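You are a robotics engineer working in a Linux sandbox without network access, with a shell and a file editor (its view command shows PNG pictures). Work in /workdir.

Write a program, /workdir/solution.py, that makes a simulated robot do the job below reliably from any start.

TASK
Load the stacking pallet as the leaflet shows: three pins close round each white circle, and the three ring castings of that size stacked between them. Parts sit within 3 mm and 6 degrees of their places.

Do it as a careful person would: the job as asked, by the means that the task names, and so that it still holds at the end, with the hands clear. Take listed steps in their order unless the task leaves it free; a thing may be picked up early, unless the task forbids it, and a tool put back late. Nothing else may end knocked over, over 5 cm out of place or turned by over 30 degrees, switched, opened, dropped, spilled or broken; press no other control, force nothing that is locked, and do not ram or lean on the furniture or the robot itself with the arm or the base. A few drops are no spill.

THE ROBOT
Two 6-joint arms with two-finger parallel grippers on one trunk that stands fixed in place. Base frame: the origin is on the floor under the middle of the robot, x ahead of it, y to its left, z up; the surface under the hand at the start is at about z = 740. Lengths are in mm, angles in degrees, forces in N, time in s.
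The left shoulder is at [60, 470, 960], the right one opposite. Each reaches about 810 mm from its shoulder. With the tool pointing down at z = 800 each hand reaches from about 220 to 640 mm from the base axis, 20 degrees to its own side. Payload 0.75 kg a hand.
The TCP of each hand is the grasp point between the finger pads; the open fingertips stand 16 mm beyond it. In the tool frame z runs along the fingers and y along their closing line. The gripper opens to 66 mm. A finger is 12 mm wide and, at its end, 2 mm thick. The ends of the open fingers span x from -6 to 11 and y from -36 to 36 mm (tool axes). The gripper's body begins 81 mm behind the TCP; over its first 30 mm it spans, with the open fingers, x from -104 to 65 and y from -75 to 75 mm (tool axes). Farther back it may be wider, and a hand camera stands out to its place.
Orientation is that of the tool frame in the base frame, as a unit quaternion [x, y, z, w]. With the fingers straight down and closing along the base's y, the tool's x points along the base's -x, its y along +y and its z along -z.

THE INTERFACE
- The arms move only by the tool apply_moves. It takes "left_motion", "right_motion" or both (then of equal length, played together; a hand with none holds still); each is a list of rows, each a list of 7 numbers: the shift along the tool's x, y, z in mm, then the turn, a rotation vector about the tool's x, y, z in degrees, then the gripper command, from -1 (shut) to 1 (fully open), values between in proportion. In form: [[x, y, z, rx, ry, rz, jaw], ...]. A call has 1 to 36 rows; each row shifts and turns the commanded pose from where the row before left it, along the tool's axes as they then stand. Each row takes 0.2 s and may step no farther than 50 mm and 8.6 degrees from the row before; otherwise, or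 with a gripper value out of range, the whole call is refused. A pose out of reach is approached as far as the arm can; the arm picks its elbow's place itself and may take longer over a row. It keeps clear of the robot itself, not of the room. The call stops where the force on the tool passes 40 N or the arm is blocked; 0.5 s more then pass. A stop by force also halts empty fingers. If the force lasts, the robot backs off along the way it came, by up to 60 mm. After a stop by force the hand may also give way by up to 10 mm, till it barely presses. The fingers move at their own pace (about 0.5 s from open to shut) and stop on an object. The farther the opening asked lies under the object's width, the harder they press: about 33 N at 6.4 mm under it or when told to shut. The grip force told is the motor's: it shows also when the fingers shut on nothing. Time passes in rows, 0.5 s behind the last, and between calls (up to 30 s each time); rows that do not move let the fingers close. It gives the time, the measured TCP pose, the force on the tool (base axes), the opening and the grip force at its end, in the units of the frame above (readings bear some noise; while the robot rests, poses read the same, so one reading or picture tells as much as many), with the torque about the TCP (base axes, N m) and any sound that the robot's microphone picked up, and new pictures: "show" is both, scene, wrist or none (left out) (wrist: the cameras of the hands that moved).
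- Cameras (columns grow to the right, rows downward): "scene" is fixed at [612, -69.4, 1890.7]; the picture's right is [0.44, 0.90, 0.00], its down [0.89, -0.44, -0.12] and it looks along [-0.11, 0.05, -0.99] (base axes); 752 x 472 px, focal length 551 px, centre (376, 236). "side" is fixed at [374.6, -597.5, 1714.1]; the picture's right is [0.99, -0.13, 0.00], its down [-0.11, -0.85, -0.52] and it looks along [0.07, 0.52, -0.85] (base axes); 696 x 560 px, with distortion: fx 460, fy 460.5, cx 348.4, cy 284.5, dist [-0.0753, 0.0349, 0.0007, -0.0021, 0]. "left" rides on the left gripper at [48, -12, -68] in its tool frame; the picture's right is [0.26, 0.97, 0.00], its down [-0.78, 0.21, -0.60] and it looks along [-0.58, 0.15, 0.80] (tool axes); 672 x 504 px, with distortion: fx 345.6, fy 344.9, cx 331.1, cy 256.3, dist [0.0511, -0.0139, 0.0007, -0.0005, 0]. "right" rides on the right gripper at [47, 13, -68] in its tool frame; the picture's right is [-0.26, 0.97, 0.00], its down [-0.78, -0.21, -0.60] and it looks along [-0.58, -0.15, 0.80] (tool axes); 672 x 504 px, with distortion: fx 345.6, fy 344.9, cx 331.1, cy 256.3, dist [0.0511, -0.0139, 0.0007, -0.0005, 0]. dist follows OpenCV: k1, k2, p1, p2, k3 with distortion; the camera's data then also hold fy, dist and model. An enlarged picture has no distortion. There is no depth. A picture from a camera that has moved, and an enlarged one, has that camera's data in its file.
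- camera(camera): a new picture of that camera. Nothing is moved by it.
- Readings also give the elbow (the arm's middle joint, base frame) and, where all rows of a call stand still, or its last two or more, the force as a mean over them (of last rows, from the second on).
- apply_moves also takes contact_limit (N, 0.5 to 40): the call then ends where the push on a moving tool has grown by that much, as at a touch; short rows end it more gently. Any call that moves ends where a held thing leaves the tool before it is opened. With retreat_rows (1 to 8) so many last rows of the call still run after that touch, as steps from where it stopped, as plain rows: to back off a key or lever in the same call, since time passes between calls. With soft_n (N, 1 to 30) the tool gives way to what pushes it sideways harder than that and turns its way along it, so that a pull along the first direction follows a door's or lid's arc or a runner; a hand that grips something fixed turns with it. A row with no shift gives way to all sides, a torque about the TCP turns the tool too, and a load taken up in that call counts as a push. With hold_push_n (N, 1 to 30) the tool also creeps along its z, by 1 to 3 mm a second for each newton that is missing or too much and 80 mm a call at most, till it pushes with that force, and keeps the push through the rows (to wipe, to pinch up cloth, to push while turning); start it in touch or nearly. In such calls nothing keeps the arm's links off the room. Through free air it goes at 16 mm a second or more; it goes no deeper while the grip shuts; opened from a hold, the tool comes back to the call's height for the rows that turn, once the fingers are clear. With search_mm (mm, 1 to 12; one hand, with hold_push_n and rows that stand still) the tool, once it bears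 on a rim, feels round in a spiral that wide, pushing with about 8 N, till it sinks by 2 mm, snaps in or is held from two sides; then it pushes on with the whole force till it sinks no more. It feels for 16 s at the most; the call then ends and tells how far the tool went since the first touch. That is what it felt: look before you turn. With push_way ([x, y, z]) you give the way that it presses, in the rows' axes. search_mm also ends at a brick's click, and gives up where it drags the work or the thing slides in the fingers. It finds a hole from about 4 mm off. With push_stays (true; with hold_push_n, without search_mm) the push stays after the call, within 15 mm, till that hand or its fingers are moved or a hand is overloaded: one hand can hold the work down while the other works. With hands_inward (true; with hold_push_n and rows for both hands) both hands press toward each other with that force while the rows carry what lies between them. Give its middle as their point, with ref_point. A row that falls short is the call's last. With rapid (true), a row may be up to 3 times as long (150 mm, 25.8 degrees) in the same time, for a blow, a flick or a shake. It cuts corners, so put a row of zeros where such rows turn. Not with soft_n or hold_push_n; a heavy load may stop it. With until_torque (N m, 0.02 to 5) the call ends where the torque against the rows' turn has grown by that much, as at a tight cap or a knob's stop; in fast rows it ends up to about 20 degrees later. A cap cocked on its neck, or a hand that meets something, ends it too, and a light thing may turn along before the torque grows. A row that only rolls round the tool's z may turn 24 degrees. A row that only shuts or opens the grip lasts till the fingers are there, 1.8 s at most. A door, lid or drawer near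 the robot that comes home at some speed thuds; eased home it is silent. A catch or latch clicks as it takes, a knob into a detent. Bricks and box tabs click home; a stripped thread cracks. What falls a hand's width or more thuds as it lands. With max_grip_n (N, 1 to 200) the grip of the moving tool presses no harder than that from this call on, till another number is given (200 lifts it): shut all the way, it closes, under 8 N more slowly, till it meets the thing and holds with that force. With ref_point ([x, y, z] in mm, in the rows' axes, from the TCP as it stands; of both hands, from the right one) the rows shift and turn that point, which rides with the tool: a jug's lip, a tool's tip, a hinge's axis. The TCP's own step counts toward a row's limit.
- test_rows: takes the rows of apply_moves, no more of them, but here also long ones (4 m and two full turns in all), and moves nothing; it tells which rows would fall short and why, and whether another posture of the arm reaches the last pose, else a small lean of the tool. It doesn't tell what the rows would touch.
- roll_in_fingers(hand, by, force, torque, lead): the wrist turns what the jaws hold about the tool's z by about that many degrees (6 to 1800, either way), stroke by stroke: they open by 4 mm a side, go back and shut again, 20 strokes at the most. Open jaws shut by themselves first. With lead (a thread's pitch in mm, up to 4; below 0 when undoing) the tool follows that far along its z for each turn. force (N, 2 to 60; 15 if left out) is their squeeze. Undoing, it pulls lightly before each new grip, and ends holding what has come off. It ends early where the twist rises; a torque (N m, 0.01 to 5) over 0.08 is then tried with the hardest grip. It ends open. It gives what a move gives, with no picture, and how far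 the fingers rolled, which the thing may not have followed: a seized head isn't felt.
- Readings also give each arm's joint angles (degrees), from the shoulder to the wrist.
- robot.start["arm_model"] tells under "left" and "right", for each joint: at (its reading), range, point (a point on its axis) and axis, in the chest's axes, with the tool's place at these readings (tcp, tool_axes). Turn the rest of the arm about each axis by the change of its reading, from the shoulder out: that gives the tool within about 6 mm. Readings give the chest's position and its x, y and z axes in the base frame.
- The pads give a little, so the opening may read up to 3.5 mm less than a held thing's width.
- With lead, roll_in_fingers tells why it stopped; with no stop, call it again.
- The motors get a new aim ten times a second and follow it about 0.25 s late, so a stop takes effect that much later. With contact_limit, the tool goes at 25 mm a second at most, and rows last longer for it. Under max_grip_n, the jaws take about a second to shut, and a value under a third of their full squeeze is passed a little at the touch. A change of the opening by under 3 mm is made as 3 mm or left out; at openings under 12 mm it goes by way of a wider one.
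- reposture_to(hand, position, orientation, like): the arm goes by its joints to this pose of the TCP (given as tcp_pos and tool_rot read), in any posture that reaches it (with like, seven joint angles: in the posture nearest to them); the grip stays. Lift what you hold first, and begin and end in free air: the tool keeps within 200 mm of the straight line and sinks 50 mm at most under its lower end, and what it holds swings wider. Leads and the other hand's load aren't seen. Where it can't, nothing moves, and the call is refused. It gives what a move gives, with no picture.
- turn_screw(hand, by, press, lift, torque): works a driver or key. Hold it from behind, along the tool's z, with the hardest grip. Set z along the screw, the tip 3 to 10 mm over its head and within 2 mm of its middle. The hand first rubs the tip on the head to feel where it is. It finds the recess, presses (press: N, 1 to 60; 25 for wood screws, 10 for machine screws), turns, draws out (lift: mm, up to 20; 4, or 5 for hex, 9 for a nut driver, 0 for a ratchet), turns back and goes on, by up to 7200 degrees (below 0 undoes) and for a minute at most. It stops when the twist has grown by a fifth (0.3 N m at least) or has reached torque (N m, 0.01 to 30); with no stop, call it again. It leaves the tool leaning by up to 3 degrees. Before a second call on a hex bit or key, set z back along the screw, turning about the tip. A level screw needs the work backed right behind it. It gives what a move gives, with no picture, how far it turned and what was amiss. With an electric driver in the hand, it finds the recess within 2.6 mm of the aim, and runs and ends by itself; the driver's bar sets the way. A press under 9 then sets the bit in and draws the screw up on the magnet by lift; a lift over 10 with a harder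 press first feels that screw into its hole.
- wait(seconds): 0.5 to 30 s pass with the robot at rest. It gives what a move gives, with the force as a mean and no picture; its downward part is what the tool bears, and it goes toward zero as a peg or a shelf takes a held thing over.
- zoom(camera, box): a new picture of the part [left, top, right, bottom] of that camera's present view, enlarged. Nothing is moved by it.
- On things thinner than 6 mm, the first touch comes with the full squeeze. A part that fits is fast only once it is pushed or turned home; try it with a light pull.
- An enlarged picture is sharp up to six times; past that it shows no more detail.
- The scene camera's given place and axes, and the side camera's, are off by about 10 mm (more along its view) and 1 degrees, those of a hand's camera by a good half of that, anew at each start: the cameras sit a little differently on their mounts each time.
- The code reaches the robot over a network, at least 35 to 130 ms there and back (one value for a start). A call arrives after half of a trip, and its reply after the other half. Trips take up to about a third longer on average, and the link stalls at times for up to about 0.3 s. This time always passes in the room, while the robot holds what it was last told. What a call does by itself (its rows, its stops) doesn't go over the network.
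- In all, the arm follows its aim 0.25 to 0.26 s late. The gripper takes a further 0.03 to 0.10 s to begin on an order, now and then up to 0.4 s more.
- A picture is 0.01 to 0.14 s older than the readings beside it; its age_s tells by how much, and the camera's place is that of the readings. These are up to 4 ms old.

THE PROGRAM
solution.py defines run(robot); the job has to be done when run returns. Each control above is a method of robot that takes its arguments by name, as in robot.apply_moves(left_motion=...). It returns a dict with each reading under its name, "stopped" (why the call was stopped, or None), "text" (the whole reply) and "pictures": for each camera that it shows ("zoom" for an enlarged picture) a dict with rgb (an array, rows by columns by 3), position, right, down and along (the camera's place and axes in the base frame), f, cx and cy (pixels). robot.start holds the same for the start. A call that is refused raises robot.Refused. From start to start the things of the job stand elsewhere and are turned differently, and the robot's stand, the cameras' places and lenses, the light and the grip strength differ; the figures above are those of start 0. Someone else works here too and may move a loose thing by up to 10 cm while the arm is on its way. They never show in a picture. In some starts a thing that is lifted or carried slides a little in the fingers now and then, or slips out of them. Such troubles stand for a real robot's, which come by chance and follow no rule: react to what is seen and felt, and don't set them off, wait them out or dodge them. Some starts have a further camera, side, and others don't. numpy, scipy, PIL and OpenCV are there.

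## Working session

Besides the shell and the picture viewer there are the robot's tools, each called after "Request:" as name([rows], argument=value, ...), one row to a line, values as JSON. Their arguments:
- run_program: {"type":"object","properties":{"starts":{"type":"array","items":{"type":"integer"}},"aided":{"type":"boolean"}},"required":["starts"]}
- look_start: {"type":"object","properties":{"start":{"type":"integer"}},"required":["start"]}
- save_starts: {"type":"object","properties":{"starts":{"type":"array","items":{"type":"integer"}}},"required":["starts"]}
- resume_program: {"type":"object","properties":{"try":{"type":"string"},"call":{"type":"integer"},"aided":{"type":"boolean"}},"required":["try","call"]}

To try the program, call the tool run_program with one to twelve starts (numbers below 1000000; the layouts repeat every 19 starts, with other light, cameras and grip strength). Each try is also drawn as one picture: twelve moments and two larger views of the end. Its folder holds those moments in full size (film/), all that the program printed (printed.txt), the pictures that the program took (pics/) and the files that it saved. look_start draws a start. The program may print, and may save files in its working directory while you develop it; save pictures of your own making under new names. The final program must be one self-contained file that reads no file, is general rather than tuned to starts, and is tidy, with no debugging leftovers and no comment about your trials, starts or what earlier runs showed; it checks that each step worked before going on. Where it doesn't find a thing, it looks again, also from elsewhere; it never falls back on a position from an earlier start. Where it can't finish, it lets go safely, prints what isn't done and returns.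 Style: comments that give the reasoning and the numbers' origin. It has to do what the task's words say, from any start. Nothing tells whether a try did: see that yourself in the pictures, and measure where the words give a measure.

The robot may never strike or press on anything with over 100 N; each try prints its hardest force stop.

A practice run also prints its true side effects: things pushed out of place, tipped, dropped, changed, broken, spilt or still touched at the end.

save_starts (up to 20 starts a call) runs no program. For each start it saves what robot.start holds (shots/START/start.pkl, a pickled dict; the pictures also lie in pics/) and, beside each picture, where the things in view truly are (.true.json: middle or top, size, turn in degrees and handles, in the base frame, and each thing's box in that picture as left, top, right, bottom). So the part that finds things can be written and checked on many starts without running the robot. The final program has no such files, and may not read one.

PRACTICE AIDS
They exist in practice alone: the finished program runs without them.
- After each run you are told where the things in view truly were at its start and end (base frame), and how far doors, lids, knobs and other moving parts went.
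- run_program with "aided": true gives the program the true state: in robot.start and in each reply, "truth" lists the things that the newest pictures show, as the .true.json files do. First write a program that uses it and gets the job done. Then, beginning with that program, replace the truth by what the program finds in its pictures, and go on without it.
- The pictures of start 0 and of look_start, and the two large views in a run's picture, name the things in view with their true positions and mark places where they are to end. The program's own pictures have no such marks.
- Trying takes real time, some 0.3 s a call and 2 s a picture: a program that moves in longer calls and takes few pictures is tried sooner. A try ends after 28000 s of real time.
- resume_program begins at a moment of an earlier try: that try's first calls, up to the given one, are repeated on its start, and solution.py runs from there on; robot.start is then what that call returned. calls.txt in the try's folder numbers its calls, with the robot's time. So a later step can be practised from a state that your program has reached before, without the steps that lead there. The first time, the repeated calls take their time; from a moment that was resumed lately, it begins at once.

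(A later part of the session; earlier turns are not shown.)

```bash
cd /workdir && cat arm.py plan.py
```

```text
# ----------------------------------------------------------------------------
# An arm: soft joints with friction, and readings that are a little off.
# ----------------------------------------------------------------------------

class Trouble(Exception):
    """A step did not work; the message says what was seen or felt. lost_at: where a pin was last, if one has gone."""

    def __init__(self, message, lost_at=None):
        super().__init__(message)
        self.lost_at = lost_at


MAX_OPENING = 66.0
EMPTY_OPENING = 5.0  # the thinnest thing held, a small ring's wall, reads about 10
PARK_RADIUS, PARK_Z = 220.0, 1040.0
SAFE_Z = PINS_TOP_Z + 27  # with room for a held pin to slide, or a fallen one to stand on its spigot, and for the readings' error


def tool_axes(heading, tilt):
    """Fingers down, leaning `tilt` toward `heading`; the closing line stays level, the camera trails."""
    return rot(Z * heading) @ rot(Y * (np.pi - tilt))


class Arm:
    def __init__(self, robot, name):
        self.robot, self.name = robot, name
        model = robot.start["arm_model"][name]
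        points = np.array(model["point"])
        self.shoulder = points[1] + robot.start["chest position"]
        self.outward = np.sign(self.shoulder[1])
        self.links = norm(np.diff([points[1], points[3], points[5], model["tcp"]], axis=0))
        self.hull = hull_of(hand_points(MAX_OPENING, -self.outward))
        self.take_readings(robot.start)
        # The shoulder's reading counts from the upper arm's main tube, not from the line to the elbow.
        self.shoulder_limit = np.radians(model["range"][1][1] - model["at"][1]) + self.joints(self.read)[1]

        self.jaw = MAX_OPENING
        self.part, self.hold = None, None  # the kind of part in the fingers, and the tool's pose in its frame
        self.leaflet = None
        self.eye = inv(Picture(robot.start["pictures"][name]).pose) @ self.read  # tool to camera

        # Rows are relative to the commanded pose, which isn't told, so it is tracked here.
        self.aim, self.in_step = None, False
        self.trim = np.zeros(6)  # what each joint's lead turned out to need beyond the expected
        self.side = np.zeros(6)  # which way each joint last moved, -1 to 1

        # A Kalman filter learns from every picture how the true pose differs from the read one (see error_terms).
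        sigma = np.r_[np.radians([2.5] * 6 + [1.5] * 4 + [2.0] * 3), np.diag(spread(1.0, 8.0)) ** 0.5,
                      np.diag(spread(0.7, 3.0)) ** 0.5, np.diag(spread(0.3, 1.0)) ** 0.5]
        self.error, self.error_covariance = np.zeros(len(sigma)), np.diag(sigma ** 2)
        self.last_seen = self.read

    def take_readings(self, reply):
        self.read = pose(Rotation.from_quat(reply[self.name + "_tool_rot"]).as_matrix(), reply[self.name + "_tcp_pos"])
        self.opening = reply[self.name + "_opening"]
        self.angles = reply[self.name + "_joint angles"]
        self.force = np.array(reply[self.name + "_contact_force"])  # DEV

    @property
    def load(self):
        return 0.0 if self.part is None else self.part.mass

    # -- Kinematics: waist, shoulder, elbow, and a wrist whose three axes meet.

    def joints(self, T):
        """The joint angles for a pose, or for an array of poses."""
        upper, fore, hand = self.links
        w = T[..., :3, 3] - T[..., :3, 2] * hand - self.shoulder
        d = np.minimum(norm(w), upper + fore - 0.01)
        line = np.arctan2(norm(w[..., :2]), w[..., 2])
        a = line - np.arccos((upper ** 2 + d * d - fore ** 2) / (2 * upper * d))
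        b = line + np.arccos((fore ** 2 + d * d - upper ** 2) / (2 * fore * d))
        waist = np.arctan2(w[..., 1], w[..., 0])
        side = np.stack([-np.sin(waist), np.cos(waist), 0 * waist], -1)
        along = np.stack([np.sin(b) * np.cos(waist), np.sin(b) * np.sin(waist), np.cos(b)], -1)
        R = np.stack([np.cross(side, along), side, along], -2) @ T[..., :3, :3]
        return np.stack([waist, a, b - a, np.arctan2(R[..., 1, 2], R[..., 0, 2]), np.arccos(np.clip(R[..., 2, 2], -1, 1)),
                         np.arctan2(R[..., 2, 1], -R[..., 2, 0])], -1)

    def chain(self, q):
        """The tool's pose, and the turn and shift (base axes, at the TCP) that each joint gives it."""
        T, axes, points = shift(self.shoulder), [], []
        for angle, axis, length in zip(q, (Z, Y, Y, Z, Y, Z), (0, *self.links[:2], 0, 0, self.links[2])):
            axes.append(T[:3, :3] @ axis)
            points.append(T[:3, 3])
            T = T @ pose(rot(axis * angle), 0) @ shift(Z * length)
        return T, np.vstack([np.transpose(axes), np.cross(axes, T[:3, 3] - np.array(points)).T])

    def strain(self, T):
        """0 for an easy pose, 1 at the end of what the arm moves well in, 1.4 at the end of what it can do."""
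        _, shoulder, elbow, forearm, wrist, hand = np.degrees(self.joints(T)).T
        return np.max([0 * elbow, (55 - elbow) / 30, 1 + (shoulder - np.degrees(self.shoulder_limit) + 4) / 10,
                       (elbow - 135) / 15, (40 - wrist) / 22, (wrist - 105) / 15, (abs(forearm) - 60) / 55,
                       (abs(hand) - 100) / 45], axis=0).T

    # -- Read and true poses

    def error_terms(self, T):
        """What may part the true pose from the read one, as columns of turn and shift at the TCP.

        An offset of each joint; the give of the pitch joints under the arm's weight and under a load;
        the place of the arm's base; that of the tool on the wrist; and a local remainder.
        """
        q = self.joints(T)
        J = self.chain(q)[1]
        upper, fore, hand = np.sin(q[1]), np.sin(q[1] + q[2]), np.hypot(T[0, 2], T[1, 2])
        weight = J[:, [1, 1, 2, 4]] * [upper, fore, fore, hand]
        load = J[:, [1, 2, 4]] * [upper + fore, fore, hand] * self.load / 2
        return np.hstack([J, weight, load, adjoint(shift(self.shoulder - T[:3, 3])), adjoint(pose(T[:3, :3], 0)), np.eye(6)])

    def to_true(self, T):
        e = self.error_terms(T) @ self.error
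        return pose(rot(e[:3]) @ T[:3, :3], T[:3, 3] + e[3:])

    def to_read(self, T):
        guess = T
        for _ in range(3):
            e = self.error_terms(guess) @ self.error
            guess = pose(rot(-e[:3]) @ T[:3, :3], T[:3, 3] - e[3:])
        return guess

    @property
    def tool(self):
        return self.to_true(self.read)

    @property
    def camera(self):
        return self.tool @ inv(self.eye)

    def doubt(self, part):
        """How unsure the camera's pose is, as the covariance of the part's pose in its own frame."""
        # The remainder drifts as the arm moves: about 1 mm and 0.3 degrees over a hand's width.
        moved = difference(self.last_seen, self.read)
        way = min(norm(moved[3:]) / 100 + norm(moved[:3]) / 0.5, 3.0)
        self.error_covariance[-6:, -6:] += spread(0.3, 1.0) * (way + 0.02)
        self.last_seen = self.read
        H = self.error_terms(self.read)
        return carried(inv(part) @ shift(self.tool[:3, 3]), H @ self.error_covariance @ H.T)

    def learn(self, part, fit, part_doubt=0.0):
        """Take in that the part, whose pose is known to within part_doubt, was seen at fit.pose."""
        seen, expected = part @ inv(fit.pose) @ self.eye, self.tool
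        surprise = np.r_[rotvec(seen[:3, :3] @ expected[:3, :3].T), seen[:3, 3] - expected[:3, 3]]
        # The readings' own steps are 0.1 degrees and 0.1 mm.
        noise = carried(shift(-expected[:3, 3]) @ part, fit.covariance + part_doubt) + spread(0.1, 0.15)
        H, P = self.error_terms(self.read), self.error_covariance
        gain = P @ H.T @ np.linalg.inv(H @ P @ H.T + noise)
        self.error, self.error_covariance = self.error + gain @ surprise, P - gain @ H @ P

    def look(self):
        pic = Picture(self.robot.camera(camera=self.name)["pictures"][self.name])
        # The pads give, so round a part the fingers stand a little wider than they read.
        hide_fingers(pic, self.eye, self.opening + 2 * (self.part is not None))
        return pic

    # -- Moving

    def lead(self, q):
        """By how much the command must differ from the joints' place, for weight and for friction (measured).

        The friction is taken at three quarters of its size: falling short is soon mended, overshooting swings on.
        """
        upper, fore, hand = np.sin(q[1]), np.sin(q[1] + q[2]), np.sin(q[1] + q[2] + q[4])
        own = np.array([0, 0.5 + 1.1 * upper, 0.55 * fore, 0, 0, 0])
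        extra = np.array([0, 0.64 * (upper + fore) + 0.42 * hand, 0.74 * fore + 0.5 * hand, 0, 3.0 * hand, 0])
        friction = np.array([0.22, 0.33 + 0.33 * abs(upper), 0.27, 0.08, 0.0, 0.1])
        return np.radians(friction * self.side - own - extra * self.load) + self.trim

    def send(self, rows, **options):
        """Play rows; False if the call was cut short."""
        command = 2 * self.jaw / MAX_OPENING - 1
        for k in range(0, len(rows), 36):
            motion = [[*map(float, row), command] for row in rows[k:k + 36]]
            reply = self.robot.apply_moves(**{self.name + "_motion": motion}, **options)
            self.take_readings(reply)
            self.reply = reply  # DEV
            if reply["stopped"] or "short" in reply["text"]:  # DEV
                print("CUT", self.name, reply["stopped"], [l for l in reply["text"].split("\n") if "short" in l], self.opening, self.read[:3, 3])  # DEV
            if self.part is not None and self.opening < EMPTY_OPENING:
                lost, self.part, self.aim, self.in_step = self.part, None, None, False
                raise Trouble("the %s slipped out of the %s hand" % (lost.name, self.name), self.tool[:3, 3] if lost is PIN else None)
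            if reply["stopped"] or "short" in reply["text"]:
                return False
        return True

    def take_command(self):
        """Give an absolute command, a little above where the tool is; after it the commanded pose is known."""
        q = self.joints(shift(Z * 3) @ self.read)
        self.trim = np.zeros(6)
        self.aim = self.chain(q + self.lead(q))[0]
        try:
            self.take_readings(self.robot.reposture_to(hand=self.name, position=self.aim[:3, 3].tolist(), like=list(self.angles),
                                                       orientation=Rotation.from_matrix(self.aim[:3, :3]).as_quat().tolist()))
        except self.robot.Refused as e:
            print("REFUSED", e)  # DEV
            # The estimate will do until the next travel.
            return
        self.in_step = True
        self.retrim()

    def retrim(self):
        q = self.joints(self.read)
        self.trim = self.trim + wrap(self.joints(self.aim) - q) - self.lead(q)

    def follow(self, path, free=True):
        """Lead the tool through these read poses, one a row.

        free: nothing is touched at the end, so what is missing there belongs to the next move's lead.
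        """
        before = self.joints(self.read)
        if self.aim is None:
            # After a stop the command is set back to about where the tool is.
            self.aim = self.chain(before + self.lead(before))[0]
        rows = []
        for T in path:
            q = self.joints(T)
            self.side = np.clip(self.side + wrap(q - before) / np.radians(0.15), -1, 1)
            before, aim = q, self.chain(q + self.lead(q))[0]
            whole = difference(self.aim, aim)
            for left in range(int(max(norm(whole[3:]) / 49, np.degrees(norm(whole[:3])) / 8.3)) + 1, 0, -1):
                # Tiny rows drift; in whole tenths the robot plays exactly what is tracked here.
                step = difference(self.aim, aim) / left
                rows.append(np.round(np.r_[step[3:], np.degrees(step[:3])], 1))
                self.aim = self.aim @ pose(rot(np.radians(rows[-1][3:])), rows[-1][:3])
        whole = self.send(rows + [np.zeros(6)])
        if not whole:
            self.aim, self.in_step = None, False
            raise Trouble("the %s arm was stopped on its way" % self.name)
        if free:
            self.retrim()

    def line(self, T, speed=15.0, free=True):
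        """Straight to a true pose, at about `speed` mm a row, easing out so that the joints don't coast on."""
        start, goal = self.read, self.to_read(T)
        step = difference(start, goal)
        n = int(max(norm(step[3:]), norm(step[:3]) * 300) / speed * 1.3) + 1
        self.follow([start @ twist(step * np.sin(np.pi / 2 * k / n)) for k in range(1, n + 1)], free)

    def offset(self, T, point):
        """How far a point of the tool is from where it would be at T (base axes)."""
        return apply(self.tool, point) - apply(T, point)

    def settle(self, T, point, within, speed, tries=4):
        """Go to a true pose in free air and correct until the point is `within` mm of its place across."""
        for _ in range(tries):
            self.line(T, speed)
            d = self.offset(T, point)
            if norm(d[:2]) < within and abs(d[2]) < 3 and norm(difference(self.tool, T)[:3]) < np.radians(1.2):
                break

    def grip(self, opening):
        self.jaw = opening
        self.send([np.zeros(6)])

    def limit_grip(self, newtons=200):
        """Squeeze no harder than this from now on; 200 lifts the limit."""
        self.send([np.zeros(6)] * 5, max_grip_n=newtons)

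    def outer_points(self, T):
        """The corners of the hand and of what it holds, for a pose or an array of poses."""
        points = self.hull if self.part is None else np.vstack([self.hull, apply(inv(self.hold), self.part.hull)])
        return points @ T[..., :3, :3].swapaxes(-1, -2) + T[..., None, :3, 3]

    def lowest(self, T):
        return self.outer_points(T)[:, 2].min()

    def into_leaflet(self, T):
        """How far the hand would have to draw back to keep 20 mm from the leaflet."""
        if self.leaflet is None:
            return np.zeros(T.shape[:-2])
        x, y, z = np.moveaxis(apply(inv(self.leaflet), self.outer_points(T)), -1, 0)
        return np.max(x + 20 - z / np.tan(LEAFLET_SLOPE) - 3 * np.maximum(abs(y) - LEAFLET_HALF - 20, 0), axis=-1, initial=0)

    def raised(self, T):
        return shift(Z * max(SAFE_Z - self.lowest(T), 0)) @ T

    def backed(self, T):
        """Leaning 30 degrees at most and drawn back along the fingers to above the pins: the camera has the place in view."""
        T = T @ pose(rot(Y * max(np.arccos(min(-T[2, 2], 1)) - np.radians(30), 0)), 0)
        return T @ shift(Z * max(SAFE_Z - self.lowest(T), 0) / T[2, 2])

    def travel(self, T):
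        """To a true pose: straight up to above the pins, over by the joints, and straight down."""
        if not self.in_step:
            if self.lowest(self.tool) < SAFE_Z - 10:
                self.line(self.raised(self.tool))
            self.take_command()
        corners = [self.read] + [self.to_read(U) for U in (self.raised(self.tool), self.raised(T), T)]
        floor = min(self.lowest(corners[1]), self.lowest(corners[2]))
        path = []
        for leg, (A, B) in enumerate(zip(corners, corners[1:])):
            a, b, step = self.joints(A), self.joints(B), difference(A, B)
            rows = max(norm(step[3:]) / 30, np.degrees(np.abs(b - a).max()) / 5)
            n = int(rows * 1.3) + 2 if rows > 0.05 else 0
            for share in (1 - np.cos(np.pi * np.arange(1, n + 1) / max(n, 1))) / 2:
                if leg == 1:
                    U = self.chain(a + (b - a) * share)[0]
                    U = shift(Z * max(floor - self.lowest(U), 0)) @ U
                    path.append(shift(-X * min(self.into_leaflet(U), norm(step[3:]) * min(share, 1 - share))) @ U)
                else:
                    path.append(A @ twist(step * share))
        if path:
            self.follow(path)

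    def park(self):
        """Folded and swung 60 degrees outward: clear of the other arm, and of the scene camera's view of the mat."""
        bearing = self.outward * 60
        place = self.shoulder * [1, 1, 0] + around(PARK_RADIUS, bearing) + Z * PARK_Z
        if norm(self.read[:3, 3] - place) > 30:
            self.travel(self.to_true(pose(tool_axes(np.radians(bearing), 0), place)))


# ----------------------------------------------------------------------------
# Planning: which arm, leaning how far and which way, has room and reach.
# ----------------------------------------------------------------------------

PICK_GAP = 19.0  # the fingers stand this much wider than what they are to take
RELEASE_GAP = 8.0  # and open by this much to let go; there is little room between the pins
TILTS = np.radians(np.r_[0:24:6, 24:49:3])  # at 52 degrees the hand's camera would be as low as the fingertips
FINGER_CORNER = np.array([8.8, 0.0, 16.0])  # the lowest corner of leaning fingers (tool frame)


def pin_hold(tilt, depth):
    """The tool's pose in a pin's frame, with the pads' middle this far below the top."""
    R = tool_axes(0, tilt)
    return pose(R, [0, 0, -depth] - R @ GRIP_POINT)


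def tilt_of(hold):
    return np.arctan2(hold[0, 2] * hold[1, 1], -hold[2, 2])


class Part:
    """A pin (size None) or a ring (size 0 to 2).

    holds: the ways to hold it while it is upright, each as the tool's pose in its frame and a cost (see best_stance).
    """

    def __init__(self, name, size, radius, height):
        self.name, self.size, self.radius, self.height = name, size, radius, height
        self.bore = 0.0 if size is None else BORE_R[size]
        self.mass = 7.2e-6 * np.pi * (radius ** 2 - self.bore ** 2) * height  # kg, of iron
        rim = around(radius, np.arange(16) * 22.5)
        self.hull = np.vstack([rim, rim - Z * height])
        # Convex pieces that cover the part with a millimetre to spare, and leave a ring's bore open.
        self.pieces = [self.hull * [1.15, 1.15, 1]] if size is None else [
            np.vstack([around(r, [a, a + 20]) - Z * z for r in (self.bore - 1, radius + 1.5) for z in (0, height)]) for a in range(0, 360, 20)]
        self.holds = []
        for tilt in TILTS:
            R, cost = tool_axes(0, tilt), 1.5 * (1 - np.cos(tilt))  # other things alike, an upright hand is better
            if size is None:
                # On the straight part of the shank; the deeper hold leaves more of it should the pin slide.
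                self.holds += [(pin_hold(tilt, 26), cost), (pin_hold(tilt, 20), cost + 0.7)]
                continue
            # By the wall, the fingertips level with the underside. A leaning finger crosses the bore on a
            # slant, so it goes in ahead of the middle; leaning too far, it no longer lies flat on the wall.
            if height * np.tan(tilt + 0.2) < self.bore:
                for side in (1, -1):
                    corner = [8 * np.tan(tilt) - 5 * np.cos(2 * tilt), side * (radius + self.bore) / 2, 0.5 - height]
                    self.holds.append((pose(R, corner - R @ FINGER_CORNER), cost))
            # Across the outside, if the fingers open that far: this reaches farthest, the more so with the very tips.
            if 2 * radius < MAX_OPENING - 5 and tilt > np.radians(25):
                self.holds += [(pose(R, [x, 0, 0.5 - height] - R @ FINGER_CORNER), cost + extra) for x, extra in ((-1, 1), (-10, 4))]

    def by_wall(self, hold):
        return self.bore > 0 and abs(hold[1, 3]) > self.bore / 2

    def opening(self, hold, gap=0.0):
        """The fingers' opening round the part, held so, with this gap."""
        return min((self.radius - self.bore if self.by_wall(hold) else 2 * self.radius) + gap, MAX_OPENING)


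PIN = Part("pin", None, PIN_R, PIN_LENGTH)
RINGS = [Part(name + " ring", size, RING_R[size], RING_H) for size, name in enumerate(("large", "medium", "small"))]


def box_points(xs, ys, zs, step=7.0):
    lines = [np.linspace(a, b, int(abs(b - a) / step) + 2) for a, b in (xs, ys, zs)]
    grid = np.stack(np.meshgrid(*lines, indexing="ij"), -1)
    shell = np.ones(grid.shape[:3], bool)
    shell[1:-1, 1:-1, 1:-1] = False
    return grid[shell]


@lru_cache(maxsize=None)
def hand_points(opening, camera_side):
    """Points on the gripper's surface (tool frame): fingers, their carriages, rail, housing and camera."""
    parts = [box_points((-35, 40), (-75, 75), (-111, -75)), box_points((-104, -35), (-30, 30), (-150, -81), 10.0),
             box_points((38, 68), (-2 * camera_side, 27 * camera_side), (-111, -61), 5.0)]
    for side in (1, -1):
        parts.append(box_points((-27, 33), (side * opening / 2, side * (opening / 2 + 28)), (-81, -50)))
        for z in np.arange(16, -50, -3.0):
            a, b, d, c = finger_shape(opening, side, [z])
            parts += [np.linspace(p, q, int(norm(q - p) / 3) + 1, endpoint=False) for p, q in ((a, b), (b, c), (c, d), (d, a))]
    return np.vstack(parts)


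class Ground:
    """Maps (1 mm cells) of the height that the hand must stay above, with all things grown by each margin."""
    MARGINS = (1.5, 3.5, 9.0)
    CORNER, SHAPE = np.array([100, -760]), (850, 1520)

    def __init__(self, slabs, pins, rings):
        """slabs: corners of flat tops. pins: middles of tops. rings: (part, middle of the top)."""
        maps = []
        for margin in self.MARGINS:
            heights = np.full(self.SHAPE, TABLE_Z, np.float32)
            things = [(corners[0, 2], corners, 0, 0) for corners in slabs]
            things += [(p[2] + margin - 2, p, PIN_R + margin, -1) for p in pins]
            things += [(p[2], p, (part.radius + part.bore) / 2, part.radius - part.bore + 2 * margin)
                       for part, p in rings]
            for top, place, radius, width in sorted(things, key=lambda thing: thing[0]):
                cells = np.round((place[..., :2] - self.CORNER)[..., ::-1] * 16).astype(np.int32)
                if radius:
                    cv2.circle(heights, cells.tolist(), round(radius * 16), float(top), round(width), shift=4)
                else:
                    cv2.fillConvexPoly(heights, cells, float(top), shift=4)
                    cv2.polylines(heights, [cells], True, float(top), round(2 * margin), shift=4)
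            maps.append(heights)
        self.heights = np.stack(maps, -1)

    def is_free(self, xy, radius):
        cells = np.round(xy + np.vstack([around(r, np.arange(0, 360, 10)) for r in np.arange(radius, 0, -8)])[:, :2] - self.CORNER).astype(int)
        return self.heights[cells[:, 0], cells[:, 1], -1].max() <= TABLE_Z

    def shortfall(self, tools, points):
        """For each tool pose (they differ in heading only) and each margin, by how much the hand is too low."""
        i, j = np.maximum(tools[0, :2, 3] - self.CORNER - 200, 0).astype(int)
        points = points[apply(tools[0], points)[:, 2] < self.heights[i:i + 400:4, j:j + 400:4, -1].max()]
        at = points @ tools[:, :3, :3].transpose(0, 2, 1) + tools[:, None, :3, 3]
        cells = np.clip(np.round(at[..., :2] - self.CORNER).astype(int), 0, np.subtract(self.SHAPE, 1))
        return np.max(self.heights[cells[..., 0], cells[..., 1]] - at[..., 2:], axis=1, initial=0)


Stance = namedtuple("Stance", "cost place drop")

TURNS = np.radians(np.arange(-120, 121, 4))  # of the hand's heading from the arm's
TURN_POSES = np.array([flat_pose(0, 0, 0, turn) for turn in TURNS])


def best_stance(arm, ground, hold, place, openings, may_drop=0.0, most_strain=1.3):
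    """How the arm best has a part, held so, at this place: its pose, or its point if it may be turned about the vertical.

    may_drop: how far above the place the hand may have to stop for want of room.
    """
    turns, places = np.zeros(1), place[None]
    if place.ndim == 1:
        turns, places = TURNS, flat_pose(*place, np.arctan2(*(place - arm.shoulder)[1::-1])) @ TURN_POSES
    tools = places @ hold
    radial = tools[len(tools) // 2]
    strain = np.max([arm.strain(tools @ inv(radial) @ arm.to_read(T)) for T in (radial, arm.raised(radial), arm.backed(radial))], axis=0)
    easy = np.flatnonzero(strain < most_strain)
    easy = easy[arm.into_leaflet(tools[easy]) == 0]
    if len(easy) == 0:
        return Stance(np.inf, None, 0.0)
    low = ground.shortfall(tools[easy], np.vstack([hand_points(opening, -arm.outward) for opening in openings]))
    drop = np.minimum(low[:, 1], may_drop)
    low = np.clip(low - drop[:, None], 0, 10)
    # Counted alike: an arm at half its strain, a margin of 3.5 mm not kept, and a fall of 4 mm.
    cost = 4 * strain[easy] ** 2 + low @ [0, 0.1, 0.04] + drop / 4 + 0.1 * turns[easy] ** 2
    cost[low[:, 0] > 0] = np.inf
    best = cost.argmin()
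    return Stance(cost[best], places[easy[best]], drop[best])
```

```bash
cd /workdir && cat job.py devhook.py mk.sh
```

```text
# ----------------------------------------------------------------------------
# The bench: what stands where, kept up to date from pictures.
# ----------------------------------------------------------------------------

# A place where a part stands or is to stand. kind and at: "block" or "pallet" and the
# hole's number, "stack" and (circle, level), or "mat" and (x, y).
Site = namedtuple("Site", "kind at")

# The leaflet's order: the pins round circles 1, 2 and 3, then the large, medium and small rings.
STEPS = [(PIN, Site("pallet", hole)) for hole in range(9)]
STEPS += [(ring, Site("stack", (ring.size, level))) for ring in RINGS for level in range(3)]


def yaw_of(T):
    return np.arctan2(T[1, 0], T[0, 0])


class Bench:
    def __init__(self, robot, arms):
        self.robot, self.arms = robot, arms
        self.pallet = self.block = None
        self.mounts = {}  # the fixed cameras' poses in the pallet's frame
        self.things = [(PIN, Site("block", hole)) for hole in range(9)]  # (part, site) of all that isn't in a hand

    def place_of(self, site):
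        """The middle of the top of a part at this site."""
        if site.kind == "block":
            return apply(self.block, BLOCK_HOLES[site.at] + Z * PIN_ABOVE)
        if site.kind == "pallet":
            return apply(self.pallet, HOLES[site.at] + Z * PIN_ABOVE)
        if site.kind == "stack":
            return apply(self.pallet, CIRCLES[site.at[0]] + Z * RING_H * (site.at[1] + 1))
        return np.array([*site.at, TABLE_Z + RING_H])

    def ground(self, without=None):
        things = [(part, self.place_of(site)) for part, site in self.things if site != without]
        clamps = [apply(self.pallet, corners_of([[60, y - 16], [106, y + 16]]) + Z * 14) for y in (-143, 154)]
        robot_plate = corners_of([[0, -800], [185, 800]]) + Z * (TABLE_Z + 80)
        slabs = [apply(self.pallet, corners_of(PALLET_BOX)), apply(self.block, corners_of(BLOCK_BOX)), robot_plate, *clamps]
        return Ground(slabs, [p for part, p in things if part is PIN], [thing for thing in things if thing[0] is not PIN])

    def set_block(self, T):
        """The block looks the same every quarter turn; its holes keep their numbers by the nearest of these."""
        yaw = yaw_of(T)
        if self.block is not None:
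            yaw = yaw_of(self.block) + wrap(4 * (yaw - yaw_of(self.block))) / 4
        self.block = flat_pose(*T[:2, 3], TABLE_Z + BLOCK_H, yaw)

    # -- From afar

    def zoom(self, name, pic, camera, point, half):
        """An enlarged picture that shows `half` mm round a point."""
        p = apply(inv(camera), point)
        uv, w = pic.project(p), half * pic.f[0] / p[2]
        box = np.r_[np.maximum(uv - w, 0), np.minimum(uv + w, pic.size)].astype(int).tolist()
        return Picture(self.robot.zoom(camera=name, box=box)["pictures"]["zoom"])

    def fixed_camera(self, name, pic):
        """A fixed camera's true pose, from the pallet's holes and circles in an enlarged picture."""
        if name not in self.mounts and self.pallet is not None and pic.visible(pic.project(apply(inv(pic.pose), self.pallet[:3, 3]))):
            near = self.zoom(name, pic, pic.pose, self.pallet[:3, 3], 210)
            prior = inv(near.pose) @ self.pallet
            T = match_holes(near, prior, spread(2, 20), HOLES)
            if T is not None:
                fit = fit_pallet(near, T, prior, carried(inv(prior), spread(1.5, 25)), HOLES)
                print("  camera", name, fit.hits, round(fit.share, 2))  # DEV
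                if fit.hits > 100:
                    self.mounts[name] = inv(fit.pose)
        return self.pallet @ self.mounts[name] if name in self.mounts else pic.pose

    def far_views(self):
        """Pictures of the table, each with its camera's pose; the later ones are for what the first one misses."""
        for arm in self.arms:
            arm.park()
        for name in ("scene", "side"):
            if name in self.robot.start["pictures"]:
                pic = Picture(self.robot.camera(camera=name)["pictures"][name])
                note("far", None, pic, camera=self.fixed_camera(name, pic), P=self.pallet)  # DEV
                yield pic, self.fixed_camera(name, pic)
        for arm in self.arms:
            for bearing in -arm.outward * np.array([0, 25, 50]):
                place = arm.shoulder * [1, 1, 0] + around(420, bearing) + Z * (TABLE_Z + 300)
                arm.travel(pose(tool_axes(np.radians(bearing), 0.6), place))
                yield arm.look(), arm.camera
            arm.park()

    def locate_pallet(self):
        for pic, camera in self.far_views():
            self.pallet = find_pallet(pic, camera)
            if self.pallet is not None:
                return
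        raise Trouble("the pallet is not to be seen")

    def survey(self):
        """Find the loose things anew, looking on until all are accounted for."""
        fixed = [(part, site) for part, site in self.things if site.kind != "mat"]
        stacked = [part.size for part, site in fixed if site.kind == "stack"]
        rings, block_seen = [], False
        for pic, camera in self.far_views():
            if self.arms[0].leaflet is None:
                self.arms[0].leaflet = self.arms[1].leaflet = find_leaflet(pic, camera)
            if not block_seen:
                block, score = find_block(pic, camera, [450, 0], 450, self.pallet)
                block_seen = score > 0.6
                if block_seen:
                    self.set_block(block)
            rings += [(size, p) for size, p in find_rings(pic, camera) if all(norm(p - q) > 50 for _, q in rings)]
            print("  survey", round(score, 2), [(size, *p[:2].round().tolist()) for size, p in rings])  # DEV
            if block_seen and np.bincount(stacked + [size for size, _ in rings], minlength=3).min() >= 3:
                break
        if self.block is None:
            raise Trouble("the block with the pins is not to be seen")
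        self.things = fixed + [(RINGS[size], Site("mat", tuple(p[:2]))) for size, p in rings]

    # -- By the hands' cameras

    def calibrate(self, arm, anchor):
        """Find the hand's camera by the fingers, and the arm's errors by the pallet.

        anchor: first move the pallet, known to some 20 mm from afar, to where this arm finds it.
        """
        for circle, up, tilt in ((1 - arm.outward, 150, 0.3), (1, 200, 0.45), (1 - arm.outward, 110, 0.5)):
            centre = CIRCLES[int(circle)]
            place = apply(self.pallet, centre)
            heading = np.arctan2(*(place - arm.shoulder)[1::-1])
            arm.travel(pose(tool_axes(heading, tilt), place + Z * up - rot(Z * heading) @ X * 60))
            pic = Picture(self.robot.camera(camera=arm.name)["pictures"][arm.name])
            fingers = find_fingers(pic, arm.opening, arm.eye)
            if fingers.share < 0.6:
                continue
            arm.eye = fingers.pose
            hide_fingers(pic, arm.eye, arm.opening)
            prior, doubt = inv(arm.camera) @ self.pallet, spread(3, 25)
            T = match_holes(pic, prior, doubt, HOLES)
            fit = None if T is None else fit_pallet(pic, T, prior, doubt, HOLES)
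            print("first", arm.name, round(fingers.share, 2), fit and (fit.hits, round(fit.share, 2)))  # DEV
            note("first", arm, pic, P=self.pallet)  # DEV
            if fit is not None and fit.share > 0.6 and fit.hits > 120:
                if anchor:
                    self.pallet = shift((apply(arm.camera @ fit.pose, centre) - place) * [1, 1, 0]) @ self.pallet
                arm.doubt(self.pallet)
                arm.learn(self.pallet, fit)
                return
        raise Trouble("the %s hand's camera does not find its fingers and the pallet" % arm.name)

    def hide_things(self, arm, pic, but=None, nearer=False):
        """Rule out what the parts cover in the hand's picture, save the one at this site (nearer: and those behind it)."""
        view = inv(arm.camera)
        reach = norm(self.place_of(but)[:2] - arm.camera[:2, 3]) if nearer else np.inf
        for part, site in self.things:
            if site != but and not (nearer and part is not PIN) and norm(self.place_of(site)[:2] - arm.camera[:2, 3]) - 2 * PIN_R < reach:
                for piece in part.pieces:
                    pic.hide(apply(view @ shift(self.place_of(site)), piece * [1, 1, PIN_ABOVE / PIN_LENGTH if part is PIN else 1]))
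        for piece in arm.part.pieces if arm.part is not None else []:
            pic.hide(apply(arm.eye @ inv(arm.hold), piece))
        return pic

    def see_held(self, arm, pic):
        """Measure how the part sits in the fingers."""
        fit = find_held_pin(pic, arm.eye, arm.hold) if arm.part is PIN else find_held_ring(pic, arm.eye, arm.part.size, arm.hold)
        d = difference(arm.eye @ inv(arm.hold), fit.pose)  # DEV
        print("  held", fit.hits, round(fit.share, 2), np.degrees(d[:2]), d[3:])  # DEV
        note("held", arm, pic, hold=arm.hold, part=arm.part.name)  # DEV
        if fit.share > 0.6:
            arm.hold = inv(fit.pose) @ arm.eye
        return fit.share > 0.6

    def see_pallet(self, arm, pic):
        """Correct the arm's pose by the pallet."""
        pic = self.hide_things(arm, pic.copy())
        holes = HOLES[[k for k in range(len(HOLES)) if (PIN, Site("pallet", k)) not in self.things]]
        prior, doubt = inv(arm.camera) @ self.pallet, 4 * arm.doubt(self.pallet)
        T = match_holes(pic, prior, doubt, holes)
        fit = fit_pallet(pic, prior if T is None else T, prior, doubt, holes, (14, 7, 3, 2) if T is None else (6, 3, 2))
        seen = fit.share > 0.55 and fit.hits > 25
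        before = arm.tool  # DEV
        if seen:
            arm.learn(self.pallet, fit)
        d = difference(before, arm.tool)  # DEV
        print("  pallet", T is not None, fit.hits, round(fit.share, 2), np.degrees(d[:3]), d[3:])  # DEV
        note("pallet", arm, pic, P=self.pallet, hold=arm.hold, part=arm.part and arm.part.name, free=np.packbits(pic.free), prior=prior, doubt=doubt, holes=holes)  # DEV
        return seen

    def see_block(self, arm, pic, search):
        """Correct the block's pose and the arm's by the block's edges; with `search` also if it has been moved."""
        pic = self.hide_things(arm, pic.copy())
        top = corners_of(PALLET_BOX)
        pic.hide(apply(inv(arm.camera) @ self.pallet, np.vstack([top, top - Z * PALLET_H])), 8)
        loose = spread(np.array([0.05, 0.05, 2 if search else 0.3]), np.array([5, 5, 0.2]) if search else np.array([0.5, 0.5, 0.2]))
        guess = self.block
        for _ in range(1 + search):
            prior = inv(arm.camera) @ guess
            fit = fit_block(pic, prior, prior, 4 * arm.doubt(guess) + loose, (24, 12, 5, 2.5) if search else (10, 5, 2.5))
            note("block", arm, pic, B=guess)  # DEV
            print("  block", fit.hits, round(fit.share, 2), end=" ")  # DEV
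            if fit.share > 0.75 and fit.hits > (35 if search else 15):
                arm.learn(guess, fit, loose)
                old = self.block  # DEV
                self.set_block(arm.camera @ fit.pose)
                d = difference(old, self.block)  # DEV
                print(np.degrees(d[2:3]), d[3:5])  # DEV
                return True
            guess = find_block(pic, arm.camera, self.block[:3, 3], 40, self.pallet)[0]
        return False

    def see_pin(self, arm, pic, site):
        """Whether a pin is seen standing at this site, within 3 mm and 5 degrees."""
        prior = inv(arm.camera) @ shift(self.place_of(site))
        pic = self.hide_things(arm, pic.copy(), site, nearer=True)
        fit = fit_pin(pic, prior, prior, spread(np.array([1, 1, 0.1]), np.array([1, 1, 3])), (8, 5, 2.5), False)
        d = difference(prior, fit.pose)
        print("  pin", fit.hits, round(fit.share, 2), np.degrees(d[:2]), d[3:])  # DEV
        note("pin", arm, pic, place=self.place_of(site))  # DEV
        return fit.share > 0.5 and norm(d[3:]) < 3 and norm(d[:2]) < np.radians(5)

    def see_ring(self, arm, pic, part, site, search):
        """Find a ring on the mat again, with `search` up to 150 mm from its site; returns its new site."""
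        self.hide_things(arm, pic, site)
        place = shift(self.place_of(site))
        loose = spread(0.05, np.array([6, 6, 0.2]) if search else np.array([1, 1, 0.2]))
        doubt = 4 * arm.doubt(place) + loose
        guesses = [place]
        if search:
            guesses = ring_candidates(pic, arm.camera, *(np.arange(c - 190, c + 190, 2.0) for c in site.at), part.size) + guesses
        for guess in sorted(guesses, key=lambda guess: norm((guess - place)[:3, 3]) + 15 * (guess is place)):
            prior = inv(arm.camera) @ guess
            fit = fit_ring(pic, prior, part.size, prior, doubt, (16, 8, 4, 2.5))
            if fit.share > 0.6 and fit.hits > 30:
                arm.learn(guess, fit, loose)
                seen = Site("mat", tuple((arm.camera @ fit.pose)[:2, 3]))
                d = difference(place, arm.camera @ fit.pose)  # DEV
                print("  ring", fit.hits, round(fit.share, 2), np.degrees(d[:2]), d[3:])  # DEV
                note("ring", arm, pic, size=part.size, place=self.place_of(seen))  # DEV
                self.things[self.things.index((part, site))] = (part, seen)
                return seen
            print("  no ring", fit.hits, round(fit.share, 2))  # DEV
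        note("noring", arm, pic, size=part.size, place=self.place_of(site))  # DEV
        raise Trouble("the %s is not where it was" % part.name)

    def see_source(self, arm, part, site, search):
        """Find the part that is to be picked up; returns its site."""
        pic = arm.look()
        if site.kind == "mat":
            return self.see_ring(arm, pic, part, site, search)
        holder_seen = self.see_block(arm, pic, search) if site.kind == "block" else self.see_pallet(arm, pic)
        if not (holder_seen if search else self.see_pin(arm, pic, site)):
            raise Trouble("the pin in the %s is not where it was" % site.kind)
        return site

    def see_placed(self, arm, part, site):
        """Whether the part is seen at its site on the pallet, within 3 mm and 5 degrees."""
        pic = arm.look()
        self.see_pallet(arm, pic)
        if part is PIN:
            return self.see_pin(arm, pic, site)
        prior = inv(arm.camera) @ shift(self.place_of(site))
        pic = self.hide_things(arm, pic, site, nearer=True)
        fit = fit_ring(pic, prior, part.size, prior, spread(np.array([2, 2, 0.1]), 1.5), (8, 5, 3, 2), "anything")
        d = difference(prior, fit.pose)
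        print("  placed", fit.hits, round(fit.share, 2), np.degrees(d[:2]), d[3:])  # DEV
        note("placed", arm, pic, part=part.name, place=self.place_of(site), P=self.pallet, free=np.packbits(pic.free))  # DEV
        return fit.share > 0.4 and norm(d[3:]) < 3 and norm(d[:2]) < np.radians(5)


# ----------------------------------------------------------------------------
# The job
# ----------------------------------------------------------------------------

Move = namedtuple("Move", "cost arm hold source target")

RELAY_COST = 2.0  # of setting a part down on the way for the other hand or another hold, in a stance's terms


class Job:
    def __init__(self, robot):
        self.arms = [Arm(robot, "left"), Arm(robot, "right")]
        self.bench = Bench(robot, self.arms)

    # -- Planning

    def stance(self, arm, ground, part, hold, site, picking, most_strain=1.3):
        openings = (part.opening(hold), part.opening(hold, PICK_GAP if picking else RELEASE_GAP))
        may_drop = 0.0 if picking or part is PIN else 20.0 if site.kind == "stack" else 5.0
        return best_stance(arm, ground, hold, self.bench.place_of(site), openings, may_drop, most_strain)

    def costs(self, part, site, picking):
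        """The cost of a stance at this site, for each arm and each hold."""
        ground = self.bench.ground(site)
        return np.array([[self.stance(arm, ground, part, hold, site, picking).cost for hold in part.holds] for arm in self.arms])

    def sources(self, part):
        """Where a part of this kind may be taken from; what is already on its way goes first."""
        sites = [site for thing, site in self.bench.things if thing is part and (thing, site) not in STEPS]
        underway = [site for site in sites if site.kind != "block"]
        if underway:
            return underway
        # The pins nearest to an arm first: that clears the way for the hand's camera.
        return list({site for arm in self.arms for site in sorted(sites, key=lambda s: norm(self.bench.place_of(s) - arm.shoulder))[:2]})

    def rests(self, part):
        """Where a part can wait: a pin in a spare hole, a ring on free mat in front of the pallet."""
        if part is PIN:
            return [Site("pallet", k) for k in range(9, len(HOLES)) if (PIN, Site("pallet", k)) not in self.bench.things]
        ground = self.bench.ground()
        spots = apply(self.bench.pallet, [[x, y, 0] for x in (-140, -190) for y in (-70, 0, 70, 140)])[:, :2]
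        return [Site("mat", tuple(spot)) for spot in spots if ground.is_free(spot, part.radius + 10)]

    def next_move(self, part, target):
        """The easiest move toward having such a part at the target: straight there, or to a rest on the way."""
        # Other things alike, an upright hand is better, and so is a ring taken by its wall.
        lean = np.array([1.5 * (1 + hold[2, 2]) + (part is not PIN and not part.by_wall(hold)) for hold in part.holds])
        taking = {site: self.costs(part, site, True) for site in self.sources(part)}
        if not taking:
            raise Trouble("no %s is to be seen" % part.name)

        def best(taking, site, putting):
            moves = []
            for source, cost in taking.items():
                arm, hold = np.unravel_index((cost + putting + lean).argmin(), cost.shape)
                moves.append(Move((cost + putting + lean).min(), self.arms[arm], part.holds[hold], source, site))
            return min(moves, key=lambda move: move.cost)

        placing = self.costs(part, target, False)
        move = best(taking, target, placing)
        whole = move.cost
        print("plan", part.name, target, "direct %.1f" % whole, end=" ")  # DEV
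        for rest in self.rests(part) if whole > RELAY_COST + 1 else []:
            there = self.costs(part, rest, True)
            first, second = best(taking, rest, there), best({rest: there}, target, placing)
            if first.cost + second.cost + RELAY_COST < whole:
                move, whole = first, first.cost + second.cost + RELAY_COST
        print("whole %.1f" % whole, move.arm.name, "tilt %.0f" % np.degrees(np.arccos(-move.hold[2, 2])), move.source.kind, np.array(move.source.at), "->", move.target.kind, np.array(move.target.at))  # DEV
        if np.isinf(whole):
            raise Trouble("no hand has room and reach to bring a %s to its place" % part.name)
        return move

    def upright(self, arm, part, hold, site, picking):
        """The part's pose at the site, turned to the arm's best heading; and how far above it the hand must stop."""
        stance = self.stance(arm, self.bench.ground(site), part, hold, site, picking, 1.45)
        if np.isinf(stance.cost):
            raise Trouble("the %s hand has no room or reach for the %s" % (arm.name, part.name))
        return flat_pose(*self.bench.place_of(site), stance.heading), stance.drop

    # -- Handling

    def pick(self, arm, part, hold, site):
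        """Take the part up; False if it has been moved so far that the plan is to be made anew."""
        bench = self.bench
        for other in self.arms:
            if other is not arm:
                other.park()
        arm.jaw = MAX_OPENING
        place = self.upright(arm, part, hold, site, True)[0]
        view = arm.backed(place @ hold)
        if site.kind == "block":
            # The camera looks ahead: it has the whole block in view from 70 mm before its middle.
            view[:2, 3] = bench.block[:2, 3] - 70 * place[:2, 0]
        arm.travel(view)
        site = bench.see_source(arm, part, site, True)
        if norm(bench.place_of(site) - place[:3, 3]) > 30:
            return False

        # Look again from just above: the arm's errors change over the last hand's width.
        arm.jaw = part.opening(hold, PICK_GAP)
        place = self.upright(arm, part, hold, site, True)[0]
        arm.travel(shift(Z * (34 if part is PIN else 26)) @ place @ hold)
        site = bench.see_source(arm, part, site, False)
        place = pose(place[:3, :3], bench.place_of(site))
        if part is PIN:
            arm.settle(place @ hold, GRIP_POINT, 1.0, 8)
        else:
            # With only 3 mm to spare on either side, fingers that span the ring come in along their length.
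            arm.settle(shift(Z * 7) @ place @ hold if part.by_wall(hold) else place @ hold @ shift(-Z * 18), GRIP_POINT, 1.5, 8, 3)
            # The arm's height is unsure by 3 mm, so the fingertips go down until they rest lightly on the mat.
            arm.line(shift(-Z * 3) @ place @ hold, 4, free=False)
        print("  grip at", place[:3, :3].T @ arm.offset(place @ hold, GRIP_POINT))  # DEV
        arm.grip(0)
        if abs(arm.opening - part.opening(hold)) > 5:
            print("  opening", arm.opening)  # DEV
            arm.grip(part.opening(hold, PICK_GAP))
            raise Trouble("the fingers did not close on the %s" % part.name)
        bench.things.remove((part, site))
        arm.part, arm.hold = part, inv(place) @ arm.tool
        # Closing has drawn hand and part together along the closing line.
        arm.hold[1, 3] += apply(hold, GRIP_POINT)[1] - apply(arm.hold, GRIP_POINT)[1]
        o = arm.opening  # DEV
        arm.line(shift(Z * 30) @ arm.tool, 6)
        print("  lifted", o, arm.opening, arm.reply[arm.name + "_finger_force"])  # DEV
        bench.see_held(arm, arm.look())
        return True

    def sight(self, arm):
        """Measure the held part and the pallet in one picture; True if the pallet was found."""
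        pic = arm.look()
        self.bench.see_held(arm, pic)
        return self.bench.see_pallet(arm, pic)

    def bottom(self, arm, place):
        """Where the middle of the held part's underside is, from where it would be at this place."""
        return arm.offset(place @ arm.hold, apply(inv(arm.hold), -Z * arm.part.height))

    def hover(self, arm, place, up):
        arm.settle(shift(Z * up) @ place @ arm.hold, apply(inv(arm.hold), -Z * arm.part.height), 1.2, 4, 3)

    def slide(self, arm, place, command, wanted):
        """Slide the lightly touching part toward `wanted` (mm from the place); returns the new command (likewise)."""
        step = 0.8 * (wanted - self.bottom(arm, place)) * [1, 1, 0]
        goal = np.r_[np.clip((command + step)[:2], -8, 8), command[2]]
        arm.follow([arm.to_read(shift(at) @ place @ arm.hold) for at in np.linspace(command, goal, 4)], free=False)
        return goal

    def insert_pin(self, arm, place):
        """Feel the spigot into the hole below and push the pin home; True if it went in.

        The hole takes the spigot from about 1.2 mm off and the joints' friction makes the hand wander as much.
        So the spigot is set down lightly (8 mm of the soft arm's command are about 3 N) and slid over the hole.
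        """
        mouth = shift(Z * SPIGOT_LENGTH) @ place
        self.hover(arm, mouth, 5)
        # Pressing down makes the arm creep forward by about a millimetre.
        command = -0.8 * place[:3, 0] - 8.5 * Z
        arm.line(shift(command) @ mouth @ arm.hold, 3, free=False)
        for step in range(10):
            now = self.bottom(arm, mouth)
            print("  feel", place[:3, :3].T @ now)  # DEV
            # On the hole's chamfer the spigot reads down to 2.8 mm deep.
            if now[2] < -3.3:
                arm.line(shift([*now[:2] / 2, -5]) @ place @ arm.hold, 4, free=False)
                print("  push", place[:3, :3].T @ self.bottom(arm, mouth))  # DEV
                return self.bottom(arm, mouth)[2] < -10
            # Aim at the middle first, then on a widening spiral round it.
            command = self.slide(arm, mouth, command, around(0.3 * step, 137.5 * step))
        return False

    def stack_ring(self, arm, place, drop):
        """Lower the ring between the pins, whose cones guide it from 4 mm off, and centre it; True if it went down."""
        mouth = pose(place[:3, :3], [*place[:2, 3], PINS_TOP_Z + RING_H])
        self.hover(arm, mouth, 6)
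        print("  over", place[:3, :3].T @ self.bottom(arm, mouth))  # DEV
        arm.line(shift(-Z * 12) @ mouth @ arm.hold, 3, free=False)
        print("  cones", place[:3, :3].T @ self.bottom(arm, mouth))  # DEV
        if self.bottom(arm, mouth)[2] > -4:
            return False
        command = Z * (drop if drop > 2 else -4)
        for _ in range(2):
            arm.line(shift(command) @ place @ arm.hold, 4, free=False)
            print("  down", place[:3, :3].T @ self.bottom(arm, place), round(drop, 1))  # DEV
            if self.bottom(arm, place)[2] < drop + 3:
                break
            command = command - Z * 5
        else:
            return False
        # Toward the gaps between the pins a ring has more than the 3 mm allowed.
        for _ in range(5):
            if norm(self.bottom(arm, place)[:2]) < 0.9:
                break
            command = self.slide(arm, place, command, np.zeros(3))
            print("  centre", place[:3, :3].T @ self.bottom(arm, place))  # DEV
        print("  let go", self.bottom(arm, place))  # DEV
        return True

    def release(self, arm, site):
        part, arm.part = arm.part, None
        arm.grip(part.opening(arm.hold, RELEASE_GAP))
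        self.bench.things.append((part, site))
        arm.line(arm.raised(arm.tool), 10)

    def put(self, arm, site):
        part = arm.part
        place, drop = self.upright(arm, part, arm.hold, site, False)
        if site.kind == "mat":
            arm.travel(shift(Z * 15) @ place @ arm.hold)
            for _ in range(2):
                arm.line(shift(-Z * 8) @ place @ arm.hold, 4, free=False)
            print("  mat", self.bottom(arm, place))  # DEV
            self.release(arm, site)
            return
        # A ring hides much of the pallet; from higher up more of it shows.
        arm.travel(shift(Z * 50 * (part is not PIN)) @ arm.backed(place @ arm.hold))
        self.sight(arm)
        for _ in range(4):
            place, drop = self.upright(arm, part, arm.hold, site, False)
            up = SPIGOT_LENGTH + 12 if part is PIN else PINS_TOP_Z + RING_H + 12 - place[2, 3]
            arm.travel(shift(Z * up) @ place @ arm.hold)
            self.sight(arm)
            if self.insert_pin(arm, place) if part is PIN else self.stack_ring(arm, place, drop):
                self.release(arm, site)
                if not self.bench.see_placed(arm, part, site):
                    print("NOT SEEN IN PLACE")  # DEV
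                return
            print("RETRY")  # DEV
            arm.line(shift(Z * up) @ place @ arm.hold, 6)
            self.sight(arm)
        raise Trouble("the %s does not go into its place" % part.name)

    def unload(self, arm):
        """Set down what the hand holds, at the easiest rest."""
        ground = self.bench.ground()
        rests = sorted(self.rests(arm.part), key=lambda site: self.stance(arm, ground, arm.part, arm.hold, site, False).cost)
        self.put(arm, rests[0])

    def recover(self):
        for arm in self.arms:
            if arm.part is not None:
                self.unload(arm)
        self.bench.survey()

    def fill(self, part, target):
        for _ in range(10):
            try:
                move = self.next_move(part, target)
                if self.pick(move.arm, part, move.hold, move.source):
                    self.put(move.arm, move.target)
                if (part, target) in self.bench.things:
                    return
            except Trouble as trouble:
                print("TROUBLE", trouble)
                self.recover()
        raise Trouble("no %s came to its place" % part.name)

    def work(self):
        self.bench.locate_pallet()
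        for arm in self.arms:
            self.bench.calibrate(arm, arm is self.arms[0])
            arm.park()
        self.bench.survey()
        for part, target in STEPS:
            self.fill(part, target)


def run(robot):
    job = Job(robot)
    try:
        job.work()
    except Trouble as trouble:
        print("NOT DONE", trouble)
    for arm in job.arms:
        arm.park()
    print("END", sum(step in job.bench.things for step in STEPS))  # DEV


import pickle, time
np.set_printoptions(precision=1, suppress=True, linewidth=200)
LOG = []
def note(tag, arm=None, pic=None, **kw):
    if arm is not None:
        kw.update(arm=arm.name, read=arm.read, tool=arm.tool, eye=arm.eye, opening=arm.opening)
    if pic is not None:
        kw.update(key=pic.key, last=getattr(pic, 'last', None))
    LOG.append(dict(tag=tag, **kw))
    pickle.dump(LOG, open('log.pkl', 'wb'))
_init = Picture.__init__
def _init2(self, data):
    _init(self, data); self.key = int(np.asarray(data['rgb'])[::7, ::7].astype(np.int64).sum())
Picture.__init__ = _init2
cd /workdir; cat vis.py arm.py plan.py job.py devhook.py > solution.py; python3 -c "import solution"
```

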